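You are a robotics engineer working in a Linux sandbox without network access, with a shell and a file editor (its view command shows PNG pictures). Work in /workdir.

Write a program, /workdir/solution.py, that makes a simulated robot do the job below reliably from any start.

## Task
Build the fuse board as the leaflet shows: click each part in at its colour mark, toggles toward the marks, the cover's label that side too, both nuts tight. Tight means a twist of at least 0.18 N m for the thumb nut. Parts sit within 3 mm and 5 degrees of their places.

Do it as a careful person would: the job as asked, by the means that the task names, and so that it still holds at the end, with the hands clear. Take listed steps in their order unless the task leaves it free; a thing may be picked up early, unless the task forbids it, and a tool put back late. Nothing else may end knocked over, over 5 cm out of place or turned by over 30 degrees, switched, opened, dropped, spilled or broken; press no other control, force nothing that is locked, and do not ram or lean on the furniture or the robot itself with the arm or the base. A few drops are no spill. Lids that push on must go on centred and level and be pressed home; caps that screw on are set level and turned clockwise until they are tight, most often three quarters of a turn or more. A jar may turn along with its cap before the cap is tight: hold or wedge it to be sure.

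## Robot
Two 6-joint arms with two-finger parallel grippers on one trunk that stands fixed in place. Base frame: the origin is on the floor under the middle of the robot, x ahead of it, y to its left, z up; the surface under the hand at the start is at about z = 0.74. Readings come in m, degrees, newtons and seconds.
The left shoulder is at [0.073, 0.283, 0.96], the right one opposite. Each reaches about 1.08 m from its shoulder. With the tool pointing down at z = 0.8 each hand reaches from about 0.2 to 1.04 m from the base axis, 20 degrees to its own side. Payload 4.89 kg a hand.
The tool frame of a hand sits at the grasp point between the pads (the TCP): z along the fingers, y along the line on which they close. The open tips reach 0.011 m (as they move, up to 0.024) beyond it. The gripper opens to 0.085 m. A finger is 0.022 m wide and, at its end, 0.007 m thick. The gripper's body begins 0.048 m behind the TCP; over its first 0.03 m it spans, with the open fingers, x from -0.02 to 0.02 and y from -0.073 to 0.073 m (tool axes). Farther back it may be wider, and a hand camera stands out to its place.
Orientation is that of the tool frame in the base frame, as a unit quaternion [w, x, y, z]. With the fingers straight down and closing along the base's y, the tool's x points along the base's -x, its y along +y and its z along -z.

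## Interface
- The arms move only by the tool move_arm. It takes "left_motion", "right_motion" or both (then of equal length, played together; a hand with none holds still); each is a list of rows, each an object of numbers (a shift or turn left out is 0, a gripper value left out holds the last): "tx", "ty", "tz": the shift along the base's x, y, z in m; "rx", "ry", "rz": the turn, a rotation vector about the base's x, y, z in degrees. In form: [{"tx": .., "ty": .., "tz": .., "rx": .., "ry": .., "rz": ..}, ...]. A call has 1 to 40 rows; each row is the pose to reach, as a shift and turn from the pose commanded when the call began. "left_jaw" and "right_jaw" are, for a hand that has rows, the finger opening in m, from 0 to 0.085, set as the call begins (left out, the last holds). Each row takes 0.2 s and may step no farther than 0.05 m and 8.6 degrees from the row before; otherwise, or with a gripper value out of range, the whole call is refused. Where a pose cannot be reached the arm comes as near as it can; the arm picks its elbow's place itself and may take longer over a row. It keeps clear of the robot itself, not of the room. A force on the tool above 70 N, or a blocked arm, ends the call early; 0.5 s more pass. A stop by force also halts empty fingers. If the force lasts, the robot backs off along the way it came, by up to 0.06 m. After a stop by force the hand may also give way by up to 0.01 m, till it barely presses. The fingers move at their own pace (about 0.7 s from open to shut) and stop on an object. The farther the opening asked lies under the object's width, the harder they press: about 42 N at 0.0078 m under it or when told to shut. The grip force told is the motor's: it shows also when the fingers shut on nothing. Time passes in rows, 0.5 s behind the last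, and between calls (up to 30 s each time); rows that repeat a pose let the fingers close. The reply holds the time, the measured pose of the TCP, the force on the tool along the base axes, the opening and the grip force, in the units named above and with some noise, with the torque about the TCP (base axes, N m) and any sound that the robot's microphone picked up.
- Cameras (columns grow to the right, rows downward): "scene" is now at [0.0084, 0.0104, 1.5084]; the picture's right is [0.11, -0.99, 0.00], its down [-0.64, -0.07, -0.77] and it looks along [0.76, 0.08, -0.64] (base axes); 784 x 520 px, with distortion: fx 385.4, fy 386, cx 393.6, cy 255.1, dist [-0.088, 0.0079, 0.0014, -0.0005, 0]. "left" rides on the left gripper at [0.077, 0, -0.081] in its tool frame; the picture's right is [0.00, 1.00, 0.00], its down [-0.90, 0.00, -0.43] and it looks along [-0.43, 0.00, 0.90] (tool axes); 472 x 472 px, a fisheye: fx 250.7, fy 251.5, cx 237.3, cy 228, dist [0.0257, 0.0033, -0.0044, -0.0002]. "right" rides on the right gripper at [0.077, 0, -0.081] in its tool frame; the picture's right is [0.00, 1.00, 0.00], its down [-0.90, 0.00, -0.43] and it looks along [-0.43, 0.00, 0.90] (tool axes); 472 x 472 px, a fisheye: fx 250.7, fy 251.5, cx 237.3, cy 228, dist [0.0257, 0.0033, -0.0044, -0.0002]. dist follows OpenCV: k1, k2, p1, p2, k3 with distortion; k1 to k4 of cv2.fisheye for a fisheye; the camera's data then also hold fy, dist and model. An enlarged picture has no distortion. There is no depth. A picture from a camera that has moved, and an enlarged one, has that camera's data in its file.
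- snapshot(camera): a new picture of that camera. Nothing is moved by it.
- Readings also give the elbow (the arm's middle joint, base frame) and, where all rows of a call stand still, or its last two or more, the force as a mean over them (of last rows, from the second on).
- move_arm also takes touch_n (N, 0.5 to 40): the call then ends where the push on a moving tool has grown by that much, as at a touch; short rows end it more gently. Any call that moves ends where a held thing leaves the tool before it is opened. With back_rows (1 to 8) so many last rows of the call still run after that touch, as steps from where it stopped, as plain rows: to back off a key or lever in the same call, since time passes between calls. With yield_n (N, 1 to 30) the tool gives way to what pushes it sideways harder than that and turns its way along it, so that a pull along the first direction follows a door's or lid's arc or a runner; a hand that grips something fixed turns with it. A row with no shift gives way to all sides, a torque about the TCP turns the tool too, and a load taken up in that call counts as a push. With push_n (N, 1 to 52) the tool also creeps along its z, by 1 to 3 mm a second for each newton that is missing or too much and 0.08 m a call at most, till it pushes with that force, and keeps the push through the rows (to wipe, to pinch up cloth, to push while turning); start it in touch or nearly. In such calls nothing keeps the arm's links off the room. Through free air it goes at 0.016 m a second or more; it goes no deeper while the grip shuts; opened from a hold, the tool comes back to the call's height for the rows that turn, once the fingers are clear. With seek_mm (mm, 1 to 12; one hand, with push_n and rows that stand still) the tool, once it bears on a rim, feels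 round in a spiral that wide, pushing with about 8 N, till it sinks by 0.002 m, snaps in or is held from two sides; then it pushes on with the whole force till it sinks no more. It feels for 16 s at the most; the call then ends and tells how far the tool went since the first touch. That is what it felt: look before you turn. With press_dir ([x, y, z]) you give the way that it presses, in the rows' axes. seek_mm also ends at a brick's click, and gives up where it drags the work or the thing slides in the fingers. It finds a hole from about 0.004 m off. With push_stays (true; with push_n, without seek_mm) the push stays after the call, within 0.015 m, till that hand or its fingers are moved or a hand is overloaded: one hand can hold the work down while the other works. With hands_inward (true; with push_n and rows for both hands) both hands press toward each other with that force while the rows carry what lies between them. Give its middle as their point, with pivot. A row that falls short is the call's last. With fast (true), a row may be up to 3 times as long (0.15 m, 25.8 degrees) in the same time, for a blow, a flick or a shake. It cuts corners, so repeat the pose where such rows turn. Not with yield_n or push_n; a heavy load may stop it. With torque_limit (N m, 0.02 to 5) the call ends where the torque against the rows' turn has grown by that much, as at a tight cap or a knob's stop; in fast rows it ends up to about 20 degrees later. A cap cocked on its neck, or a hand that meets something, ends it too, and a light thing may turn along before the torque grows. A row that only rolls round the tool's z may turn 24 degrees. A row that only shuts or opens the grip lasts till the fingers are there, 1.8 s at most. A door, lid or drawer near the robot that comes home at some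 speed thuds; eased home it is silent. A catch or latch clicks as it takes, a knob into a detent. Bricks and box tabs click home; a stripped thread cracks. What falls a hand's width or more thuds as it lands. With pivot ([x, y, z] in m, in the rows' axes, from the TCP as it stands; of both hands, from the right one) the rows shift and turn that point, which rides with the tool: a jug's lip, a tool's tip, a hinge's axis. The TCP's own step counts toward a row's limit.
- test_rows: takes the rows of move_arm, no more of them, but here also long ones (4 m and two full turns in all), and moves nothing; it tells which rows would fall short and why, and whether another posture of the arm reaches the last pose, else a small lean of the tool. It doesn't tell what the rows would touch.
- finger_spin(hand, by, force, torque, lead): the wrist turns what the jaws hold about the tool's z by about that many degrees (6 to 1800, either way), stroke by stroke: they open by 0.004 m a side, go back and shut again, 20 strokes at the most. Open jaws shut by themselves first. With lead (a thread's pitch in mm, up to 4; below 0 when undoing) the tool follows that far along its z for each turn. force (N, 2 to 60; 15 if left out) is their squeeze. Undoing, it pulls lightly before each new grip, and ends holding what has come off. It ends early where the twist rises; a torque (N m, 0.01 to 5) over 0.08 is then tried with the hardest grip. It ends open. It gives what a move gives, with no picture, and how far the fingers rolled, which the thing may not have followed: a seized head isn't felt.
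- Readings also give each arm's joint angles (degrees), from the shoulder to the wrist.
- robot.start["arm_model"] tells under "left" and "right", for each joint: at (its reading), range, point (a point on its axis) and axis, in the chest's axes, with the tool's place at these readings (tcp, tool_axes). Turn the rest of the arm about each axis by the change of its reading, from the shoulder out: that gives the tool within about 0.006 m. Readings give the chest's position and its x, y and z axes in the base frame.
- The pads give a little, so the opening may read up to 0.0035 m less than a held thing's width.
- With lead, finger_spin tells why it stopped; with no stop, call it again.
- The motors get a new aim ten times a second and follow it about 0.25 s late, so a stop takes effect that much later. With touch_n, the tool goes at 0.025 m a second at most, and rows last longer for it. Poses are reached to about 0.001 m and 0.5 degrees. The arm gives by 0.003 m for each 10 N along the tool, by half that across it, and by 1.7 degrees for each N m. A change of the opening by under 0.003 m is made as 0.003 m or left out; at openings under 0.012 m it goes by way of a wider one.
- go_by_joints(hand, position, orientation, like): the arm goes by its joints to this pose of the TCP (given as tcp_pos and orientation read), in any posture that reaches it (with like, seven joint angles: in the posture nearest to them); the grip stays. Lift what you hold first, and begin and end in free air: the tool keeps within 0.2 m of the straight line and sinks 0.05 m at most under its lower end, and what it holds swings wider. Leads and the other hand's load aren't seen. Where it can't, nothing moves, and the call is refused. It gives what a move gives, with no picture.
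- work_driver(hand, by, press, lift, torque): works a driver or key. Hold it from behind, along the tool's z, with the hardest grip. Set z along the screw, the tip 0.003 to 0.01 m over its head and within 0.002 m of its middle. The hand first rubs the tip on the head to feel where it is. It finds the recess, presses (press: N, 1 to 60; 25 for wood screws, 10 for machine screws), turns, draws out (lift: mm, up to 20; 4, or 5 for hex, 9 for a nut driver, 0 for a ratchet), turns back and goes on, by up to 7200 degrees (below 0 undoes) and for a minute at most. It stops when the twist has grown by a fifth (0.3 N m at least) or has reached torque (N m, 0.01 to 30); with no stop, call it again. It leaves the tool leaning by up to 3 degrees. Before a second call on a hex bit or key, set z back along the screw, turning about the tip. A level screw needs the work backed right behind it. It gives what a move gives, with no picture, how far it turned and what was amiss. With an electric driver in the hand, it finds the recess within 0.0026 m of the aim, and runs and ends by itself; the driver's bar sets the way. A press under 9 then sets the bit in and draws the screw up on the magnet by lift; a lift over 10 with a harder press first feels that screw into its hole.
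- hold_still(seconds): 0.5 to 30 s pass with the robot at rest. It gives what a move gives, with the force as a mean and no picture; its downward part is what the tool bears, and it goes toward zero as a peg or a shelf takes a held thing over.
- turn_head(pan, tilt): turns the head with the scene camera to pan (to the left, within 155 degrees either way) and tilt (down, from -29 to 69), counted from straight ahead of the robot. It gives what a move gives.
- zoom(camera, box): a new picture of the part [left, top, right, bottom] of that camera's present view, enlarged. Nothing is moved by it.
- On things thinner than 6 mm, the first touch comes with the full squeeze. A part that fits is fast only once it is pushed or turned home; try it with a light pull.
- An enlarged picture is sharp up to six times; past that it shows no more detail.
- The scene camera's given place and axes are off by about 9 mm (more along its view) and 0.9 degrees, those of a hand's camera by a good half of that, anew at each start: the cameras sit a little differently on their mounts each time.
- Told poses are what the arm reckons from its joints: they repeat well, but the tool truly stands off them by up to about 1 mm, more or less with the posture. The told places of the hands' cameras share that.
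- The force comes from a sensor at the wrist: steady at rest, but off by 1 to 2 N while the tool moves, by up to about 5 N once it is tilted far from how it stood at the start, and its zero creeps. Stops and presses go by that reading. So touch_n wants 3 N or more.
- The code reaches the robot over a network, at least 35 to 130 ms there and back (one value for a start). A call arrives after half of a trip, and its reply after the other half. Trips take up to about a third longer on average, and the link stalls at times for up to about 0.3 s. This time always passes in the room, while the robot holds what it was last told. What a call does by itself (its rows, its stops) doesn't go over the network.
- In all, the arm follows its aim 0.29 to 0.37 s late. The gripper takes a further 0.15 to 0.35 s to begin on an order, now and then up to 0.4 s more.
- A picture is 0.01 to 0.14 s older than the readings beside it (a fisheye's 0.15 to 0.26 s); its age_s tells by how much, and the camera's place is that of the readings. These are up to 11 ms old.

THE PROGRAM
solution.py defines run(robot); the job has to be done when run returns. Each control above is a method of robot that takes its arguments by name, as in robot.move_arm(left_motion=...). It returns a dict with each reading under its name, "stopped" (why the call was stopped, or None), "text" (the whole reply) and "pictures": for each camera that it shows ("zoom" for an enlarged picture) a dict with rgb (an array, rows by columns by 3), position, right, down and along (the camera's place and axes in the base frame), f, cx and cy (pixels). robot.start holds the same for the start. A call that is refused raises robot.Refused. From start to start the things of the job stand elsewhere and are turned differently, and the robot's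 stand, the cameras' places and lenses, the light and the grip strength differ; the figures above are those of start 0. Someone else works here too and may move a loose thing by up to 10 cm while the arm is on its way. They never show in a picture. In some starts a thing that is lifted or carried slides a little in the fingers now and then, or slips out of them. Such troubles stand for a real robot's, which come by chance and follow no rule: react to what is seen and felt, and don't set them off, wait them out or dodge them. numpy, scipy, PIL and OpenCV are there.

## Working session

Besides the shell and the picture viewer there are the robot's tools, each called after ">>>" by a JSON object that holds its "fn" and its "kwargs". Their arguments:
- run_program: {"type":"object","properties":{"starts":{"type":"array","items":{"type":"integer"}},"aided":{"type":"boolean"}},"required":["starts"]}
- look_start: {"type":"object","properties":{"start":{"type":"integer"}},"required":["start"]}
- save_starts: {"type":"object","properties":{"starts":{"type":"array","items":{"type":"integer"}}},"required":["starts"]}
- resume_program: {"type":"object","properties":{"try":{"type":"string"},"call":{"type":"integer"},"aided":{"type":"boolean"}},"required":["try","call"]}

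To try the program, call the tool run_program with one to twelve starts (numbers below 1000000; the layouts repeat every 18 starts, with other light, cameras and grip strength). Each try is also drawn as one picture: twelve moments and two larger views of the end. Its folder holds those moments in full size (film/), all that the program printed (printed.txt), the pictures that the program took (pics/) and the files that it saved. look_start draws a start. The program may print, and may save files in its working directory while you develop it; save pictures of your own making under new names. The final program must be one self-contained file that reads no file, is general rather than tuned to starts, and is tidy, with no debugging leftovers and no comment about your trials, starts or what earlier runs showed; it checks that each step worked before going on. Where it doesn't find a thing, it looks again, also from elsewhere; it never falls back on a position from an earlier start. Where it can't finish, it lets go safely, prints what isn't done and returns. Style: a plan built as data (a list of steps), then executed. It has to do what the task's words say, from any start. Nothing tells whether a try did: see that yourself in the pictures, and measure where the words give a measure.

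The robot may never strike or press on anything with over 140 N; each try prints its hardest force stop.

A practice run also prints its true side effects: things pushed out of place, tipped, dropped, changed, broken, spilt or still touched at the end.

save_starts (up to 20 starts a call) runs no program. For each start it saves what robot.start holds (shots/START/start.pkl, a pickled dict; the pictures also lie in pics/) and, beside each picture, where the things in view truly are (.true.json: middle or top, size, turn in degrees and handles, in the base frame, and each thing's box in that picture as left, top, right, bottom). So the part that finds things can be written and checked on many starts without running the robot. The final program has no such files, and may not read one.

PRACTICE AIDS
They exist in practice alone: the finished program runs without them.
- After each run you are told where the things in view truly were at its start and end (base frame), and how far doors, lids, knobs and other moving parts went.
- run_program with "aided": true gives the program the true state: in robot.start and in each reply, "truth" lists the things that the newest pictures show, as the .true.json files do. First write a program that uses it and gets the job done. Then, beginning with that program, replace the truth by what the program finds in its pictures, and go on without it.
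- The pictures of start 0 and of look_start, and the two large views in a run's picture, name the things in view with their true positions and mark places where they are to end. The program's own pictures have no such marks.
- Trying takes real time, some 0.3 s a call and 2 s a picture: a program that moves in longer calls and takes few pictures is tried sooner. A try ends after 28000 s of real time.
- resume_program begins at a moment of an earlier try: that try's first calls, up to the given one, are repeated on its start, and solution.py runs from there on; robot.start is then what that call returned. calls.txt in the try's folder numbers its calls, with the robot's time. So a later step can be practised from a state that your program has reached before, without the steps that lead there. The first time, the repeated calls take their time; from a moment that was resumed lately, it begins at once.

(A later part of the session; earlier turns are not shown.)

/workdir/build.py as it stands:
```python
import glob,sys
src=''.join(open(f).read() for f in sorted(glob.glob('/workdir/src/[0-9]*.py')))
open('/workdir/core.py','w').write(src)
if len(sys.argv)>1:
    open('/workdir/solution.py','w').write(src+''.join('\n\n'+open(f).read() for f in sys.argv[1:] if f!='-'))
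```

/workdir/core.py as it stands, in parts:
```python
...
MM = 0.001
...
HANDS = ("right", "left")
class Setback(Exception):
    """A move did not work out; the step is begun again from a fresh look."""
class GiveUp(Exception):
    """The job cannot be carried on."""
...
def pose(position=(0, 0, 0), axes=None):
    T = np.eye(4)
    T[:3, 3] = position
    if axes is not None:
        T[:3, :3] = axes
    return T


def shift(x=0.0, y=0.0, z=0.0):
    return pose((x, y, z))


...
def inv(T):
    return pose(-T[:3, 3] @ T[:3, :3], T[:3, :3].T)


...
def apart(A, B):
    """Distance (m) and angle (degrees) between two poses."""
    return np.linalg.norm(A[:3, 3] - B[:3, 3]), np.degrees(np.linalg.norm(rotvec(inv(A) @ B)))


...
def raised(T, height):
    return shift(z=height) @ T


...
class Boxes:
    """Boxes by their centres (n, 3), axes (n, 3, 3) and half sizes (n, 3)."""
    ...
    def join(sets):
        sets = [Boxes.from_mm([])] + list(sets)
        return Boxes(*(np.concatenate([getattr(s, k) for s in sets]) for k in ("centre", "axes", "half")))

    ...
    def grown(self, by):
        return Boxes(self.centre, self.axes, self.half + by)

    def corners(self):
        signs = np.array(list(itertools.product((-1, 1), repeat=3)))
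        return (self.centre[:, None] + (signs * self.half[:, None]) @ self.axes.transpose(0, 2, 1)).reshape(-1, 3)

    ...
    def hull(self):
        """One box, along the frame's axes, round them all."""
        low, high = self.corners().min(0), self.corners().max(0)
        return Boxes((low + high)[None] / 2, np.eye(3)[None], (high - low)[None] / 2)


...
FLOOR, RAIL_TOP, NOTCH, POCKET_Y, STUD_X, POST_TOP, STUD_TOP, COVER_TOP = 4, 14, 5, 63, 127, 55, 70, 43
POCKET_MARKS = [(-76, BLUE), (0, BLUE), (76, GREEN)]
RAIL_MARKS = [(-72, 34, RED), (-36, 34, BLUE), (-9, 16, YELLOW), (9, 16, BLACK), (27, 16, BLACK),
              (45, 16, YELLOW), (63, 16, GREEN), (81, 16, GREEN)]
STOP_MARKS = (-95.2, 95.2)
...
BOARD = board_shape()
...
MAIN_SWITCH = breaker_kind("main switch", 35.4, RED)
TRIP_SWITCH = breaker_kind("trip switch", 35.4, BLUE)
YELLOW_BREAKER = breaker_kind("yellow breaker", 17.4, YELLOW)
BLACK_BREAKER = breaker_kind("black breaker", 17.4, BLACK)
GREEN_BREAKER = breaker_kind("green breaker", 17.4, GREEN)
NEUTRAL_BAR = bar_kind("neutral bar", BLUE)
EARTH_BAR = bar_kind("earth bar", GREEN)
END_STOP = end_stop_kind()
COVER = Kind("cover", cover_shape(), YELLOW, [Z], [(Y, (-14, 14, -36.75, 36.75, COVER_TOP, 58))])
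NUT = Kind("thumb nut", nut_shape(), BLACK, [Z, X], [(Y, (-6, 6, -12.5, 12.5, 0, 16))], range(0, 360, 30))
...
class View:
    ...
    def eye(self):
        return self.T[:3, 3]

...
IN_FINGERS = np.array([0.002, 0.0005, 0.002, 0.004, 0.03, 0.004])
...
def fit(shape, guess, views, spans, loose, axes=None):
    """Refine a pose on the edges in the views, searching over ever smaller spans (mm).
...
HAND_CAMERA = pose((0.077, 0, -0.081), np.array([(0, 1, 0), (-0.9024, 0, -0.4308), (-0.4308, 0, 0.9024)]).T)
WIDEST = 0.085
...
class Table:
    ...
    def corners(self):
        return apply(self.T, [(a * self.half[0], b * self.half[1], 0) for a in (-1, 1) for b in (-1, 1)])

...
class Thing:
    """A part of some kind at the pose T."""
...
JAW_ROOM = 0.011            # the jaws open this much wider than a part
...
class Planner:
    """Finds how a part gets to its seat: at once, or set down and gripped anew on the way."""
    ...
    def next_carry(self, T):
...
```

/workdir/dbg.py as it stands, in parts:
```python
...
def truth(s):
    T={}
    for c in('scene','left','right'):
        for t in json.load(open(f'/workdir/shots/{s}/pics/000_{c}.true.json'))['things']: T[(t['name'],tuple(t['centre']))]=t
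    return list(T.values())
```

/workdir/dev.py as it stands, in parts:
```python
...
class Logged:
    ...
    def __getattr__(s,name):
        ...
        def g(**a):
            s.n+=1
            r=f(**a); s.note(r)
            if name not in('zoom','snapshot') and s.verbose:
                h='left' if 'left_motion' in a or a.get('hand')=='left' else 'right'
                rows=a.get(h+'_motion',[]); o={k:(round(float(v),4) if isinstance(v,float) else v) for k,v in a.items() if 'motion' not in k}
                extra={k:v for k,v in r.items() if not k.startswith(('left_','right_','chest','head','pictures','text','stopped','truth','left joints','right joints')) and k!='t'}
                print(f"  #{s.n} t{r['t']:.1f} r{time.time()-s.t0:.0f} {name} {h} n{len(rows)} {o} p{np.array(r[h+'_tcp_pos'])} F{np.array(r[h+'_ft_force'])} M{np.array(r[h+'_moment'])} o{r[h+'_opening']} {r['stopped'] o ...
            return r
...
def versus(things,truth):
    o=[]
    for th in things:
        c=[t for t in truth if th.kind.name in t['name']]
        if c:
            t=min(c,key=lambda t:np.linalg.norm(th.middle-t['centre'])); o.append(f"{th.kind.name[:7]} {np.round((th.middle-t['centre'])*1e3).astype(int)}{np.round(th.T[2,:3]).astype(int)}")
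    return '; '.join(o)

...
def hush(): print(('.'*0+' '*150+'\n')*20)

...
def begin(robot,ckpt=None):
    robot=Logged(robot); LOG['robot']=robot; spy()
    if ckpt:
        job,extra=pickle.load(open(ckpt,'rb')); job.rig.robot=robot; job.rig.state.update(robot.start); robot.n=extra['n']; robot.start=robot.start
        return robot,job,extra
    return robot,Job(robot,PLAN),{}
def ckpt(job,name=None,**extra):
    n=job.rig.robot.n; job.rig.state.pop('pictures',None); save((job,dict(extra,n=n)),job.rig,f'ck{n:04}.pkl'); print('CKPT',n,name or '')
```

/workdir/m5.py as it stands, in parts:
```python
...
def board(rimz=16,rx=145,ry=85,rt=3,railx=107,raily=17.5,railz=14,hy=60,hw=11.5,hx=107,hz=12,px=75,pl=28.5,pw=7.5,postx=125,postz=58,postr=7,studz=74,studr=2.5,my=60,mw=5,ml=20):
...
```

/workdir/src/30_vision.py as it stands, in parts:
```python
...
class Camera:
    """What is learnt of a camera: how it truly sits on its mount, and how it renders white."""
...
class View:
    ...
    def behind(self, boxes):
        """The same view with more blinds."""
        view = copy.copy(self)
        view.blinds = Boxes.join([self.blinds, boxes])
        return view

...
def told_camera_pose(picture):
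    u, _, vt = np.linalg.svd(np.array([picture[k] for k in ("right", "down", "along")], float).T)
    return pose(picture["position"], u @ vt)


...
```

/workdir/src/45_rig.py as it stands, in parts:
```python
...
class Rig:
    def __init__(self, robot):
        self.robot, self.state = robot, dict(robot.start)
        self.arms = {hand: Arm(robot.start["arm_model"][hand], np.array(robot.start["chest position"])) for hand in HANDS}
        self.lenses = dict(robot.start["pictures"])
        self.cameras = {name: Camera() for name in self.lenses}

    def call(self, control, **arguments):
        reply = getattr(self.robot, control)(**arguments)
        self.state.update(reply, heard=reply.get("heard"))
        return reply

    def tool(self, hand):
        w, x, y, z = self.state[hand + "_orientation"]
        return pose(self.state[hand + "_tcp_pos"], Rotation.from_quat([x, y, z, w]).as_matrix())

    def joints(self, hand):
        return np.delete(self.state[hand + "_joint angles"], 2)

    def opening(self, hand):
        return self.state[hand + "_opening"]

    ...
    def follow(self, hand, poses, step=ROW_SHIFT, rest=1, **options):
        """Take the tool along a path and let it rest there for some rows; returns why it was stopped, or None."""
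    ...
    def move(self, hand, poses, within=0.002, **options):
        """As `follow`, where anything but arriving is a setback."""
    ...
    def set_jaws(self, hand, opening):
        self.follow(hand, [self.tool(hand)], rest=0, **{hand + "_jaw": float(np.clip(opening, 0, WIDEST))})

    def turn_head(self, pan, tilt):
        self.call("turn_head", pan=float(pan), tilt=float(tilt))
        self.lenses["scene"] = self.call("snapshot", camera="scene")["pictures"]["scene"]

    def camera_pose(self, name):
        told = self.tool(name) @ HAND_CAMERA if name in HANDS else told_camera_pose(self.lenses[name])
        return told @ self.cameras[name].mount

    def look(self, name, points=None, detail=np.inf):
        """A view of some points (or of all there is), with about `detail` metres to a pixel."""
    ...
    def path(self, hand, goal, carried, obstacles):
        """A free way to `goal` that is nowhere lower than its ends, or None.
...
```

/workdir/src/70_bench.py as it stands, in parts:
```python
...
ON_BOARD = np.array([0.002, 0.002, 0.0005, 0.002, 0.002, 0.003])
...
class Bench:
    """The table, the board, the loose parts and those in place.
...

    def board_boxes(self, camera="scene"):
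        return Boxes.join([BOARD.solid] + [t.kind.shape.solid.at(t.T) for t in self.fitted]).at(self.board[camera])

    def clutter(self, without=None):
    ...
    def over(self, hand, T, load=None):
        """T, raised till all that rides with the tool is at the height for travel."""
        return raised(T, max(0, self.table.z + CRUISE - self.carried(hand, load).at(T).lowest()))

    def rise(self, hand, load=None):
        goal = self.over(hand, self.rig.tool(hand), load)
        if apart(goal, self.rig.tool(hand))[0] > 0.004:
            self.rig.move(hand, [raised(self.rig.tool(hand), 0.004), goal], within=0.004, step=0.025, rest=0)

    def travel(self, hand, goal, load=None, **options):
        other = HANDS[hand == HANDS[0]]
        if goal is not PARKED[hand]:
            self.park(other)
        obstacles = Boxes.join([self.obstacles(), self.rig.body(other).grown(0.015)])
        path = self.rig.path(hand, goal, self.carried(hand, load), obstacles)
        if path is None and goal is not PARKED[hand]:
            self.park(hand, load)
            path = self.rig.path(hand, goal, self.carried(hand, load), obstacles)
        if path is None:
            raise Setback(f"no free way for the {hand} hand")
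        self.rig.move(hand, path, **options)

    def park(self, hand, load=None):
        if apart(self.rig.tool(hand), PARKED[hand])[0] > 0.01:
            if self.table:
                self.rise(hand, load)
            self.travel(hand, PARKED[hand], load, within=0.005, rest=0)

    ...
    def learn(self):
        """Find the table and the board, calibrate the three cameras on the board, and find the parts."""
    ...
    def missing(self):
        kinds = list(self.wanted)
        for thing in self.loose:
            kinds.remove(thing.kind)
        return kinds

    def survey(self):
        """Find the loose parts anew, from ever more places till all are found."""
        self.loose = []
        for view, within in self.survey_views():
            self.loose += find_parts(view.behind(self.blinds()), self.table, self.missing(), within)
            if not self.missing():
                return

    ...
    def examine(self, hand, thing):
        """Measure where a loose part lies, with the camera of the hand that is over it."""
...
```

```bash
cd /workdir && python3 - <<'EOF'
import re
p='src/45_rig.py'; s=open(p).read()
s=s.replace('''        self.cameras = {name: Camera() for name in self.lenses}

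    def call(self, control, **arguments):
        reply = getattr(self.robot, control)(**arguments)
        self.state.update(reply, heard=reply.get("heard"))
        return reply
''','''        self.cameras = {name: Camera() for name in self.lenses}
        self.perch = {hand: inv(self.tool(hand)) @ told_camera_pose(self.lenses[hand]) for hand in HANDS}
        self.sounds = ""

    def call(self, control, **arguments):
        try:
            reply = getattr(self.robot, control)(**arguments)
        except self.robot.Refused as refusal:
            raise Setback(f"{control} was refused: {refusal}") from refusal
        self.state.update(reply)
        self.sounds += str(reply.get("heard") or "")
        return reply
''')
s=s.replace('''    def turn_head(self''','''    def press(self, hand, force, **options):
        """Push straight down with that force."""
        return self.follow(hand, [self.tool(hand)], rest=8, push_n=force, press_dir=[0, 0, -1], **options)

    def turn_head(self''')
s=s.replace("told = self.tool(name) @ HAND_CAMERA if","told = self.tool(name) @ self.perch[name] if")
open(p,'w').write(s)
p='src/70_bench.py'; s=open(p).read()
s=s.replace('''    def board_boxes(self, camera="scene"):
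        return Boxes.join([BOARD.solid] + [t.kind.shape.solid.at(t.T) for t in self.fitted]).at(self.board[camera])
''','''    def fitted_boxes(self, camera):
        return Boxes.join(t.kind.shape.solid.at(self.board[camera] @ t.T) for t in self.fitted)

    def board_boxes(self, camera="scene"):
        return Boxes.join([BOARD.solid.at(self.board[camera]), self.fitted_boxes(camera)])
''')
s=s.replace('''    def travel(self, hand, goal, load=None, **options):''','''    def travel(self, hand, goal, load=None, rest=3, **options):''')
s=s.replace("        self.rig.move(hand, path, **options)","        self.rig.move(hand, path, rest=rest, **options)")
s+='''
    def examine_board(self, hand, load=None):
        """Measure where the board lies, by its own edges or by those of its cover."""
        cover = next((t for t in self.fitted if t.kind is COVER), None)
        shape, on_board = (COVER.shape, cover.T) if cover else (BOARD, np.eye(4))
        T = self.board[hand] @ on_board
        blinds = [Boxes.join([]) if cover else self.fitted_boxes(hand)] + [t.boxes for t in self.loose]
        if load is not None:
            blinds.append(load.at(self.rig.tool(hand)))
        view = self.rig.look(hand, shape.hull.at(T).corners(), 0.0004).behind(Boxes.join(blinds).grown(MM))
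        found = fit(shape, T, [view], (3, 2, 1.2, 0.8), ON_BOARD)
        if found.support < 0.5:
            raise Setback("the board is not where it was")
        self.board[hand] = found.T @ inv(on_board)
'''
open(p,'w').write(s)
EOF
cat > src/80_job.py <<'EOF'


# ---------------------------------------------------------------- the job

TOUCH = 5           # N: a hand that feels this much on its way down has met something
NUT_TORQUE, NUT_PITCH = 0.3, 1.0
ATTEMPTS = 8

# A part in the hand: its pose in the tool's frame, the pose that the camera made out then, and the opening on it.
Load = namedtuple("Load", "hand kind T seems opening")


class Job:
    def __init__(self, robot, plan):
        self.rig = Rig(robot)
        self.bench = Bench(self.rig, [step.kind for step in plan])
        self.load = None

    def perform(self, step):
        for _ in range(ATTEMPTS):
            try:
                carry = self.take(step)
                while not carry.final:
                    self.set_down(carry.target)
                    carry = self.take(step)
                return step.fasten(self, step, inv(self.bench.board["scene"]) @ carry.target)
            except Setback as setback:
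                print(f"{step.kind.name}: {setback}")
                self.recover()
        raise GiveUp(f"the {step.kind.name} could not be fitted")

    def recover(self):
        rig, bench = self.rig, self.bench
        for hand in HANDS:
            if self.load and self.load.hand == hand:
                self.release()
            bench.rise(hand)
        bench.survey()

    # ------------------------------------------------------------ taking and carrying

    def choose(self, step):
        """A loose part for the step, and the next carry for it."""
        bench = self.bench
        for thing in sorted((t for t in bench.loose if t.kind is step.kind), key=lambda t: -round(t.T[2, 2])):
            carry = Planner(bench, step.kind, bench.board["scene"] @ step.seat, step.steepest, thing).next_carry(thing.T)
            if carry:
                return thing, carry
        raise Setback(f"no {step.kind.name} that can be gripped")

    def take(self, step):
        """Pick up a part for the step; returns where it is to go."""
        rig, bench = self.rig, self.bench
        for _ in range(4):
            thing, carry = self.choose(step)
            hand, expected = carry.hand, thing.T
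            if step.kind is COVER:
                bench.travel(hand, raised(bench.over(hand, carry.target @ carry.grip), 0.03))
                bench.examine_board(hand)
            bench.travel(hand, bench.over(hand, carry.source @ carry.grip),
                         **{hand + "_jaw": min(carry.width + JAW_ROOM, WIDEST)})
            bench.examine(hand, thing)
            distance, angle = min(apart(expected, thing.T @ alike) for alike in step.kind.alike)
            if distance < 0.004 and (angle < 4 or step.kind is NUT):
                break
        else:
            raise Setback(f"the {step.kind.name} looks different each time")
        source = min((thing.T @ alike for alike in step.kind.alike), key=lambda T: apart(T, carry.source)[1])
        tool = source @ carry.grip
        rig.move(hand, [bench.over(hand, tool), raised(tool, 0.02)], touch_n=TOUCH)
        rig.move(hand, [tool], touch_n=TOUCH)
        rig.set_jaws(hand, carry.width - 0.012)
        if not -0.0045 < rig.opening(hand) - carry.width < 0.002:
            rig.set_jaws(hand, carry.width + JAW_ROOM)
            raise Setback(f"the fingers did not close on the {step.kind.name}")
        bench.loose.remove(thing)
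        offset = (inv(rig.tool(hand)) @ tool)[:3, 3] * (1, 0, 1)
        held = shift(*offset) @ inv(carry.grip)
        self.load = Load(hand, step.kind, held, held, rig.opening(hand))
        self.load = self.load._replace(seems=self.sight_load())
        bench.rise(hand, self.load_boxes())
        return carry

    def load_boxes(self):
        return self.load.kind.shape.solid.at(self.load.T) if self.load else None

    def sight_load(self):
        """How the part seems to lie in the fingers."""
        hand, kind, _, seems, _ = self.load
        view = self.rig.look(hand, kind.shape.hull.grown(0.008).at(self.rig.tool(hand) @ seems).corners(), 0.0004)
        tool = view.told @ inv(self.rig.perch[hand])
        found = fit(kind.shape, tool @ self.load.T, [view], (3, 1.8, 1.2, 0.8), IN_FINGERS, tool[:3, :3])
        return inv(tool) @ found.T

    def look_at_load(self):
        """Follow the part if it has slid in the fingers."""
        seems = self.sight_load()
        distance, angle = apart(seems, self.load.seems)
        if distance > 0.001 or angle > 2:
            self.load = self.load._replace(T=seems @ inv(self.load.seems) @ self.load.T, seems=seems)

    def hover(self, target):
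        """Carry the part over a pose."""
        bench, hand = self.bench, self.load.hand
        bench.travel(hand, bench.over(hand, target @ inv(self.load.T), self.load_boxes()), self.load_boxes())
        self.look_at_load()

    def lower(self, target):
        """Take the part straight down to a pose, from over it."""
        hand, tool = self.load.hand, target @ inv(self.load.T)
        self.rig.move(hand, [self.bench.over(hand, tool, self.load_boxes()), tool], touch_n=TOUCH, rest=2)

    def release(self):
        hand = self.load.hand
        self.rig.set_jaws(hand, self.load.opening + JAW_ROOM)
        self.load = None
        self.bench.rise(hand)

    def set_down(self, target):
        rig, bench, hand = self.rig, self.bench, self.load.hand
        target = raised(target, bench.board[hand][2, 3] - bench.table.z)
        self.hover(target)
        self.lower(raised(target, 0.004))
        rig.follow(hand, [raised(target @ inv(self.load.T), -0.0005)], step=0.001, touch_n=3)
        bench.loose.append(Thing(self.load.kind, target))
        self.release()

    # ------------------------------------------------------------ fitting; `seat` is a pose in the board's frame

    def bring(self, step, seat, gap):
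        """Bring the part to a gap over its seat, coming down a little aside of its neighbour."""
        bench, hand = self.bench, self.load.hand
        beside = shift(step.aside, 0, gap) @ seat
        self.hover(bench.board[hand] @ beside)
        if step.kind is not COVER:
            bench.examine_board(hand, self.load_boxes())
        self.lower(bench.board[hand] @ beside)
        self.look_at_load()
        if step.kind is not COVER:
            bench.examine_board(hand, self.load_boxes())
        self.rig.move(hand, [bench.board[hand] @ raised(seat, gap) @ inv(self.load.T)], within=0.0005, rest=2)

    def height_over(self, seat):
        hand = self.load.hand
        return (inv(self.bench.board[hand] @ seat) @ self.rig.tool(hand) @ self.load.T)[2, 3]

    def click_in(self, step, seat):
        rig, hand = self.rig, self.load.hand
        self.bring(step, seat, 0.008)
        rig.sounds = ""
        for force, options in ((20, {}), (35, {}), (50, {}), (50, {"seek_mm": 3})):
            rig.press(hand, force, **options)
            if "snap" in rig.sounds:
                break
        rig.press(hand, 2)
        if "snap" not in rig.sounds:
            raise Setback("it did not click")
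        self.release()
        self.inspect(hand, step, seat)

    def lay_on(self, step, seat):
        rig, hand = self.rig, self.load.hand
        self.bring(step, seat, 0.028)
        rig.follow(hand, [raised(rig.tool(hand), -0.03)], step=0.003, touch_n=TOUCH)
        if self.height_over(seat) > 0.002:
            rig.press(hand, 12, seek_mm=3)
        rig.press(hand, 10)
        rig.press(hand, 2)
        if self.height_over(seat) > 0.003:
            raise Setback("it did not go down")
        self.release()
        self.inspect(hand, step, seat)

    def screw_on(self, step, seat):
        rig, hand = self.rig, self.load.hand
        self.bring(step, seat, 0.017)
        rig.press(hand, 6, seek_mm=3)
        for _ in range(4):
            reply = rig.call("finger_spin", hand=hand, by=1800, torque=NUT_TORQUE, lead=NUT_PITCH)
            print(reply["text"][-600:])
            if reply["stopped"]:
                break
        self.release()
        self.inspect(hand, step, seat)

    def inspect(self, hand, step, seat):
        """Check that the part sits in its place, and note it as fitted."""
        bench, shape = self.bench, step.kind.shape
        T = bench.board[hand] @ seat
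        view = self.rig.look(hand, shape.hull.grown(0.008).at(T).corners(), 0.0004).behind(bench.board_boxes(hand))
        found = fit(shape, T, [view], (3, 1.8, 1.2, 0.8), IN_SEAT)
        distance, angle = apart(T, found.T)
        if found.support < 0.4 or distance > 0.003 or angle > 5:
            raise Setback("it does not sit in its place")
        bench.wanted.remove(step.kind)
        bench.fitted.append(Thing(step.kind, inv(bench.board[hand]) @ found.T if step.kind is COVER else seat))


IN_SEAT = np.array([0.002, 0.002, 0.002, 0.02, 0.02, 0.02])

# A part of some kind is fastened at a seat in the board's frame. There the tool leans by `steepest`
# degrees at the most, and the part comes down so far `aside` along the rail.
Step = namedtuple("Step", "kind fasten seat steepest aside")


def at(x, y, z):
    return shift(x * MM, y * MM, z * MM)


BARS = {BLUE: NEUTRAL_BAR, GREEN: EARTH_BAR}
BREAKERS = {RED: MAIN_SWITCH, BLUE: TRIP_SWITCH, YELLOW: YELLOW_BREAKER, BLACK: BLACK_BREAKER, GREEN: GREEN_BREAKER}
PLAN = ([Step(BARS[colour], Job.click_in, at(x, POCKET_Y, FLOOR), 25, 0) for x, colour in POCKET_MARKS]
        + [Step(BREAKERS[colour], Job.click_in, at(x, 0, RAIL_TOP - NOTCH), 25, 0.002) for x, _, colour in RAIL_MARKS]
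        + [Step(END_STOP, Job.click_in, at(x, 0, RAIL_TOP - NOTCH), 25, 0.0015 * np.sign(x)) for x in STOP_MARKS]
        + [Step(COVER, Job.lay_on, at(0, 0, 13.7), 20, 0)]
        + [Step(NUT, Job.screw_on, at(x, 0, 13.7 + COVER_TOP), 0, 0) for x in (-STUD_X, STUD_X)])
EOF
python3 build.py && python3 - <<'EOF'
p='/workdir/dev.py'; s=open(p).read()
s=s.replace("if name not in('zoom','snapshot') and s.verbose:","if name in('zoom','snapshot') and r.get('heard'): print('  heard',r['heard'])\n            if name not in('zoom','snapshot') and s.verbose:")
s+='''
def full(robot,ck=None):
    import traceback
    robot,job,extra=begin(robot,ck)
    try:
        if not ck:
            robot.verbose=False; job.bench.learn(); robot.verbose=True
            print('SURVEY',[k.name for k in job.bench.missing()],versus(job.bench.loose,list(robot.truth.values()))); ckpt(job,'learnt',i=0)
        for i,step in list(enumerate(PLAN))[extra.get('i',0):]:
            print('STEP',i,step.kind.name); job.perform(step); ckpt(job,f'done {i}',i=i+1)
        for h in HANDS: job.bench.park(h)
        print('ALLDONE')
    except Exception: print('EXC',traceback.format_exc())
    hush()
'''
open(p,'w').write(s)
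EOF
cat > solution.py <<'EOF'
import sys; sys.path.insert(0,'/workdir')
from dev import *
def run(robot): full(robot)
EOF
python3 -c "import dev"
```

```text
(no output)
```

>>> {"fn": "run_program", "kwargs": {"starts": [0,1,2,4], "aided": true}}

```text
start 0: the program did not end by itself; ended at 1380 s after 985 calls; force stops 1, the hardest at 70 N; side effects: none; picture: runs/012_start0/film.png
truly, at the start (base frame, m): fuse board cover middle [0.817, 0.399, 0.769], turned -103.0 degrees; main switch middle [0.925, -0.013, 0.758], turned -56.0 degrees; trip switch middle [0.885, -0.409, 0.758], turned 57.0 degrees; yellow breaker middle [0.919, -0.131, 0.749], turned -169.0 degrees; black breaker middle [0.703, -0.459, 0.749], turned -164.0 degrees; black breaker middle [0.55, -0.288, 0.749], turned -144.0 degrees; yellow breaker middle [0.687, -0.257, 0.749], turned -144.0 degrees; green breaker middle [1.028, -0.231, 0.749], turned 89.0 degrees; green breaker middle [0.618, -0.084, 0.749], turned -138.0 degrees; end stop middle [0.586, -0.165, 0.745], turned 130.0 degrees; thumb nut middle [0.599, 0.352, 0.748], turned -37.0 degrees; end stop middle [0.586, 0.055, 0.745], turned 107.0 degrees; thumb nut middle [0.582, 0.151, 0.748], turned 35.0 degrees; neutral bar middle [0.912, 0.134, 0.747], turned 145.0 degrees; neutral bar middle [0.73, -0.157, 0.747], turned -134.0 degrees; earth bar middle [0.661, 0.25, 0.747], turned -107.0 degrees
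truly, at the end (base frame, m): fuse board cover middle [0.817, 0.399, 0.769], turned -103.0 degrees; main switch middle [0.769, 0.119, 0.784], turned -89.0 degrees; trip switch middle [0.769, 0.083, 0.784], turned -89.0 degrees; yellow breaker middle [0.77, 0.002, 0.784], turned -89.0 degrees; black breaker middle [0.769, 0.038, 0.784], turned -89.0 degrees; black breaker middle [0.77, 0.02, 0.784], turned -89.0 degrees; yellow breaker middle [0.769, 0.056, 0.784], turned -89.0 degrees; green breaker middle [0.771, -0.034, 0.784], turned -89.0 degrees; green breaker middle [0.77, -0.016, 0.784], turned -89.0 degrees; end stop middle [0.767, 0.145, 0.796], turned 91.0 degrees; thumb nut middle [0.599, 0.352, 0.748], turned -37.0 degrees; end stop middle [0.768, 0.142, 0.765], turned -89.0 degrees; thumb nut middle [0.582, 0.151, 0.748], turned 35.0 degrees; neutral bar middle [0.832, 0.048, 0.758], turned 91.0 degrees; neutral bar middle [0.831, 0.124, 0.758], turned 90.0 degrees; earth bar middle [0.833, -0.028, 0.758], turned 91.0 degrees
 n5 {} p[0.8304 0.0692 0.9524] F[ 0.2  1.4 -0.1] M[-0.24  0.01 -0.11] o0.0607  {'stops so far': '1, the hardest at 70 N'}
  #927 t1331.5 r1413 move_arm left n20 {} p[0.6586 0.3957 0.9595] F[0.5 0.7 0.1] M[-0.1   0.08 -0.05] o0.0607  {'stops so far': '1, the hardest at 70 N'}
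  #928 t1333.1 r1414 move_arm left n5 {} p[0.645  0.4216 0.9604] F[0.3 0.5 0.6] M[-0.1   0.05 -0.06] o0.0607  {'stops so far': '1, the hardest at 70 N'}
  #931 t1338.5 r1419 move_arm left n20 {} p[0.8653 0.2818 0.9597] F[-0.4  0.9  0.9] M[-0.13 -0.06 -0.05] o0.0607  {'stops so far': '1, the hardest at 70 N'}
  #932 t1340.1 r1419 move_arm left n5 {} p[0.8843 0.2691 0.9598] F[-0.1  1.2  0.3] M[-0.19 -0.02 -0.04] o0.0607  {'stops so far': '1, the hardest at 70 N'}
  #935 t1345.6 r1423 move_arm left n23 {} p[0.6619 0.6396 0.9597] F[0.3 0.7 0. ] M[-0.11  0.04 -0.03] o0.0607  {'stops so far': '1, the hardest at 70 N'}
  #936 t1347.3 r1424 move_arm left n5 {} p[0.6423 0.6709 0.9593] F[0.1 1.2 0.6] M[-0.19 -0.01 -0.03] o0.0607  {'stops so far': '1, the hardest at 70 N'}
  #939 t1352.8 r1429 move_arm left n21 {} p[0.8672 0.5296 0.9608] F[0.2 0.3 0.4] M[-0.07  0.01 -0.05] o0.0607  {'stops so far': '1, the hardest at 70 N'}
  #940 t1354.4 r1429 move_arm left n5 {} p[0.8819 0.5202 0.9601] F[-0.3  0.9  0.2] M[-0.15 -0.04 -0.04] o0.0607  {'stops so far': '1, the hardest at 70 N'}
  #943 t1357.7 r1432 move_arm left n12 {} p[0.45   0.3608 1.269 ] F[1.  0.8 0.1] M[-0.12  0.15 -0.03] o0.0607  {'stops so far': '1, the hardest at 70 N'}
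end stop: no end stop that can be gripped
  #950 t1362.6 r1440 move_arm right n14 {} p[ 0.8697 -0.3747  1.0798] F[-0.2  0.8  0.2] M[-0.13 -0.03  0.02] o0.0607  {'stops so far': '1, the hardest at 70 N'}
  #957 t1366.2 r1447 move_arm right n10 {} p[ 0.7766 -0.1043  1.0884] F[0.6 0.8 0.3] M[-0.13  0.09 -0.02] o0.0607  {'stops so far': '1, the hardest at 70 N'}
  #964 t1369.8 r1452 move_arm right n11 {} p[ 0.4496 -0.3601  1.2699] F[-0.2  0.7 -0.2] M[-0.11  0.    0.02] o0.0607  {'stops so far': '1, the hardest at 70 N'}
  #965 t1372.8 r1454 move_arm left n12 {} p[0.7734 0.1651 1.0879] F[0.1 1.1 0. ] M[-0.17  0.02 -0.09] o0.0607  {'stops so far': '1, the hardest at 70 N'}
  #972 t1376.2 r1459 move_arm left n10 {} p[0.861  0.4263 1.0796] F[ 0.   0.9 -0.1] M[-0.15 -0.02 -0.04] o0.0607  {'stops so far': '1, the hardest at 70 N'}
  #979 t1379.7 r1465 move_arm left n11 {} p[0.4496 0.3596 1.27  ] F[0.7 0.7 0.1] M[-0.1   0.11 -0.03] o0.0607  {'stops so far': '1, the hardest at 70 N'}

start 1: the program ran to its end; ended at 1777 s after 1145 calls; force stops 0; side effects: none; picture: runs/012_start1/film.png
truly, at the start (base frame, m): fuse board cover middle [0.685, 0.466, 0.769], turned -177.0 degrees; main switch middle [0.824, -0.191, 0.758], turned -21.0 degrees; trip switch middle [0.712, -0.164, 0.758], turned 6.0 degrees; yellow breaker middle [0.525, -0.031, 0.749], turned -154.0 degrees; black breaker middle [0.72, -0.398, 0.749], turned 105.0 degrees; black breaker middle [0.464, -0.314, 0.749], turned 102.0 degrees; yellow breaker middle [0.593, -0.372, 0.749], turned -128.0 degrees; green breaker middle [0.804, 0.084, 0.749], turned -1.0 degrees; green breaker middle [0.61, -0.25, 0.749], turned -87.0 degrees; end stop middle [0.5, -0.255, 0.745],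 turned 60.0 degrees; thumb nut middle [0.544, 0.301, 0.748], turned -162.0 degrees; end stop middle [0.477, -0.182, 0.745], turned -21.0 degrees; thumb nut middle [0.46, 0.304, 0.748], turned -63.0 degrees; neutral bar middle [0.49, 0.144, 0.747], turned -122.0 degrees; neutral bar middle [0.551, -0.161, 0.747], turned -65.0 degrees; earth bar middle [0.613, -0.163, 0.747], turned -41.0 degrees
truly, at the end (base frame, m): fuse board cover middle [0.685, 0.466, 0.769], turned -177.0 degrees; main switch middle [0.672, 0.123, 0.784], turned -90.0 degrees; trip switch middle [0.671, 0.086, 0.784], turned -90.0 degrees; yellow breaker middle [0.525, -0.031, 0.749], turned -154.0 degrees; black breaker middle [0.667, 0.041, 0.786], turned -90.0 degrees; black breaker middle [0.697, -0.024, 0.772], turned 7.0 degrees; yellow breaker middle [0.672, 0.059, 0.784], turned -90.0 degrees; green breaker middle [0.804, 0.084, 0.749], turned -1.0 degrees; green breaker middle [0.61, -0.25, 0.749], turned -87.0 degrees; end stop middle [0.5, -0.255, 0.745], turned 60.0 degrees; thumb nut middle [0.544, 0.301, 0.748], turned -162.0 degrees; end stop middle [0.477, -0.182, 0.745], turned -21.0 degrees; thumb nut middle [0.46, 0.304, 0.748], turned -63.0 degrees; neutral bar middle [0.734, 0.05, 0.758], turned 89.0 degrees; neutral bar middle [0.735, 0.126, 0.758], turned -90.0 degrees; earth bar middle [0.734, -0.026, 0.758], turned -91.0 degrees

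start 2: the program did not end by itself; ended at 100 s after 109 calls; force stops 0; side effects: none; picture: runs/012_start2/film.png
truly, at the start (base frame, m): fuse board cover middle [0.805, 0.41, 0.769], turned 167.0 degrees; main switch middle [0.92, -0.349, 0.758], turned -45.0 degrees; trip switch middle [0.693, -0.178, 0.758], turned 61.0 degrees; yellow breaker middle [0.893, -0.223, 0.749], turned 148.0 degrees; black breaker middle [0.935, -0.09, 0.749], turned 160.0 degrees; black breaker middle [0.921, 0.004, 0.749], turned -84.0 degrees; yellow breaker middle [0.6, -0.293, 0.749], turned 86.0 degrees; green breaker middle [0.605, -0.405, 0.749], turned -59.0 degrees; green breaker middle [0.792, -0.38, 0.749], turned 81.0 degrees; end stop middle [0.634, -0.061, 0.745], turned 30.0 degrees; thumb nut middle [0.564, 0.349, 0.748], turned 161.0 degrees; end stop middle [0.781, -0.285, 0.745], turned 7.0 degrees; thumb nut middle [0.605, 0.121, 0.748], turned 133.0 degrees; neutral bar middle [0.614, 0.048, 0.747], turned -111.0 degrees; neutral bar middle [0.926, 0.135, 0.747], turned -46.0 degrees; earth bar middle [0.577, 0.193, 0.747], turned 150.0 degrees
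truly, at the end (base frame, m): fuse board cover middle [0.805, 0.41, 0.769], turned 167.0 degrees; main switch middle [0.92, -0.349, 0.758], turned -45.0 degrees; trip switch middle [0.693, -0.178, 0.758], turned 61.0 degrees; yellow breaker middle [0.893, -0.223, 0.749], turned 148.0 degrees; black breaker middle [0.935, -0.09, 0.749], turned 160.0 degrees; black breaker middle [0.921, 0.004, 0.749], turned -84.0 degrees; yellow breaker middle [0.6, -0.293, 0.749], turned 86.0 degrees; green breaker middle [0.605, -0.405, 0.749], turned -59.0 degrees; green breaker middle [0.792, -0.38, 0.749], turned 81.0 degrees; end stop middle [0.634, -0.061, 0.745], turned 30.0 degrees; thumb nut middle [0.564, 0.349, 0.748], turned 161.0 degrees; end stop middle [0.781, -0.285, 0.745], turned 7.0 degrees; thumb nut middle [0.605, 0.121, 0.748], turned 133.0 degrees; neutral bar middle [0.614, 0.048, 0.747], turned -111.0 degrees; neutral bar middle [0.926, 0.135, 0.747], turned -46.0 degrees; earth bar middle [0.577, 0.193, 0.747], turned 150.0 degrees

start 4: the program ran to its end; ended at 962 s after 714 calls; force stops 0; side effects: none; picture: runs/012_start4/film.png
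truly, at the start (base frame, m): fuse board cover middle [0.871, 0.383, 0.769], turned -82.0 degrees; main switch middle [0.978, -0.009, 0.758], turned -10.0 degrees; trip switch middle [0.93, -0.46, 0.758], turned 48.0 degrees; yellow breaker middle [0.702, -0.457, 0.749], turned -138.0 degrees; black breaker middle [1.001, -0.262, 0.749], turned 115.0 degrees; black breaker middle [0.609, -0.321, 0.749], turned 121.0 degrees; yellow breaker middle [0.822, -0.226, 0.749], turned -85.0 degrees; green breaker middle [0.967, -0.146, 0.749], turned 155.0 degrees; green breaker middle [0.633, -0.198, 0.749], turned -124.0 degrees; end stop middle [0.732, -0.268, 0.745], turned 13.0 degrees; thumb nut middle [0.718, 0.252, 0.748], turned 15.0 degrees; end stop middle [0.837, -0.408, 0.745], turned 82.0 degrees; thumb nut middle [0.65, 0.202, 0.748], turned 92.0 degrees; neutral bar middle [0.676, 0.134, 0.747], turned 111.0 degrees; neutral bar middle [0.642, -0.013, 0.747], turned -29.0 degrees; earth bar middle [0.689, 0.321, 0.747], turned -150.0 degrees
truly, at the end (base frame, m): fuse board cover middle [0.871, 0.383, 0.769], turned -82.0 degrees; main switch middle [0.978, -0.009, 0.758], turned -10.0 degrees; trip switch middle [0.93, -0.46, 0.758], turned 48.0 degrees; yellow breaker middle [0.702, -0.457, 0.749], turned -138.0 degrees; black breaker middle [1.001, -0.262, 0.749], turned 115.0 degrees; black breaker middle [0.609, -0.321, 0.749], turned 121.0 degrees; yellow breaker middle [0.822, -0.226, 0.749], turned -85.0 degrees; green breaker middle [0.967, -0.146, 0.749], turned 155.0 degrees; green breaker middle [0.633, -0.198, 0.749], turned -124.0 degrees; end stop middle [0.732, -0.268, 0.745], turned 13.0 degrees; thumb nut middle [0.718, 0.252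, 0.748], turned 15.0 degrees; end stop middle [0.837, -0.408, 0.745], turned 82.0 degrees; thumb nut middle [0.65, 0.202, 0.748], turned 92.0 degrees; neutral bar middle [0.883, 0.126, 0.758], turned 90.0 degrees; neutral bar middle [0.883, 0.05, 0.758], turned -90.0 degrees; earth bar middle [0.883, -0.026, 0.758], turned 90.0 degrees
```

```bash
cd /workdir && for s in 0 1 2 4; do echo "== $s"; grep -v "^  #\|^   fit\|^ *$\|^CKPT\|^PLAN" runs/012_start$s/printed.txt | cut -c1-200 | head -60; tail -c 300 runs/012_start$s/calls.txt; done; free -m; cat /sys/fs/cgroup/memory.max /sys/fs/cgroup/memory.events 2>/dev/null; nproc
```

```text
== 0
SURVEY [] trip sw [ 1 -1  0][1 0 0]; yellow  [ 1 -2  0][1 0 0]; yellow  [ 0  0 -1][1 0 0]; green b [ 0  0 -1][1 0 0]; black b [ 2 -1  0][1 0 0]; neutral [ 0 -1 -1][0 1 0]; main sw [1 0 0][1 0 0]; gree
STEP 0 neutral bar
STEP 1 neutral bar
STEP 2 earth bar
STEP 3 main switch
STEP 4 trip switch
STEP 5 yellow breaker
STEP 6 black breaker
STEP 7 black breaker
STEP 8 yellow breaker
STEP 9 green breaker
STEP 10 green breaker
STEP 11 end stop
end stop: it does not sit in its place
end stop: the left hand did not arrive (stopped in row 2 (left hand): the force on the tool changed by as much as was asked; the commanded pose now lies on the row's line, as far along as the tool got
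end stop: no end stop that can be gripped
end stop: no end stop that can be gripped
oom
970 1373.1 s zoom
971 1373.1 s zoom
972 1376.2 s move_arm
973 1376.3 s zoom
974 1376.3 s zoom
975 1376.4 s zoom
976 1376.4 s zoom
977 1376.5 s zoom
978 1376.5 s zoom
979 1379.7 s move_arm
980 1379.7 s zoom
981 1379.8 s zoom
982 1379.8 s zoom
983 1379.9 s zoom
984 1380.0 s zoom
985 1380.0 s zoom
== 1
SURVEY [] main sw [1 0 0][1 0 0]; trip sw [1 0 0][1 0 0]; yellow  [ 1  1 -1][1 0 0]; green b [ 1  0 -1][1 0 0]; black b [ 0  0 -1][1 0 0]; neutral [ 1  1 -1][0 1 0]; green b [ 1  0 -1][1 0 0]; earth b
STEP 0 neutral bar
STEP 1 neutral bar
STEP 2 earth bar
STEP 3 main switch
STEP 4 trip switch
STEP 5 yellow breaker
STEP 6 black breaker
black breaker: it does not sit in its place
black breaker: the right hand did not arrive (stopped in row 1 (right hand): the force on the tool changed by as much as was asked; the commanded pose now lies on the row's line, as far along as the t
black breaker: no black breaker that can be gripped
black breaker: no black breaker that can be gripped
black breaker: no black breaker that can be gripped
black breaker: no black breaker that can be gripped
black breaker: no black breaker that can be gripped
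black breaker: no black breaker that can be gripped
EXC Traceback (most recent call last):
  File "/workdir/dev.py", line 91, in full
    print('STEP',i,step.kind.name); job.perform(step); ckpt(job,f'done {i}',i=i+1)
                                    ~~~~~~~~~~~^^^^^^
  File "/workdir/core.py", line 1467, in perform
    raise GiveUp(f"the {step.kind.name} could not be fitted")
core.GiveUp: the black breaker could not be fitted
1764.0 s move_arm
1132 1765.8 s move_arm
1133 1765.9 s zoom
1134 1766.1 s zoom
1135 1771.2 s move_arm
1136 1772.9 s move_arm
1137 1773.1 s zoom
1138 1773.2 s zoom
1139 1776.3 s move_arm
1140 1776.4 s zoom
1141 1776.6 s zoom
1142 1776.7 s zoom
1143 1776.8 s zoom
1144 1777.0 s zoom
1145 1777.2 s zoom
== 2
 zoom
92 88.2 s zoom
93 88.3 s zoom
94 88.4 s zoom
95 88.4 s zoom
96 95.5 s move_arm
97 95.5 s zoom
98 95.6 s zoom
99 95.7 s zoom
100 95.7 s zoom
101 95.8 s zoom
102 95.9 s zoom
103 99.8 s move_arm
104 100.1 s zoom
105 100.2 s zoom
106 100.2 s zoom
107 100.3 s zoom
108 100.4 s zoom
109 100.5 s zoom
== 4
SURVEY [] trip sw [ 0 -1  0][1 0 0]; yellow  [ 0 -1  0][1 0 0]; yellow  [-1 -1  0][1 0 0]; black b [ 0 -1  0][1 0 0]; end sto [-1 -1 -1][1 0 0]; end sto [ 0 -1  0][1 0 0]; green b [0 0 0][1 0 0]; cove
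STEP 0 neutral bar
STEP 1 neutral bar
STEP 2 earth bar
STEP 3 main switch
main switch: no main switch that can be gripped
main switch: no main switch that can be gripped
main switch: no main switch that can be gripped
main switch: no main switch that can be gripped
main switch: no main switch that can be gripped
main switch: no main switch that can be gripped
main switch: no main switch that can be gripped
main switch: no main switch that can be gripped
EXC Traceback (most recent call last):
  File "/workdir/dev.py", line 91, in full
    print('STEP',i,step.kind.name); job.perform(step); ckpt(job,f'done {i}',i=i+1)
                                    ~~~~~~~~~~~^^^^^^
  File "/workdir/core.py", line 1467, in perform
    raise GiveUp(f"the {step.kind.name} could not be fitted")
core.GiveUp: the main switch could not be fitted
939.6 s move_arm
700 941.3 s move_arm
701 941.4 s zoom
702 941.5 s zoom
703 946.4 s move_arm
704 948.1 s move_arm
705 948.2 s zoom
706 948.3 s zoom
707 953.2 s move_arm
708 954.9 s move_arm
709 954.9 s zoom
710 955.0 s zoom
711 959.9 s move_arm
712 961.6 s move_arm
713 961.6 s zoom
714 961.7 s zoom
               total        used        free      shared  buff/cache   available
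Mem:            3984         320        3545          13         340        3663
Swap:              0           0           0
2
```

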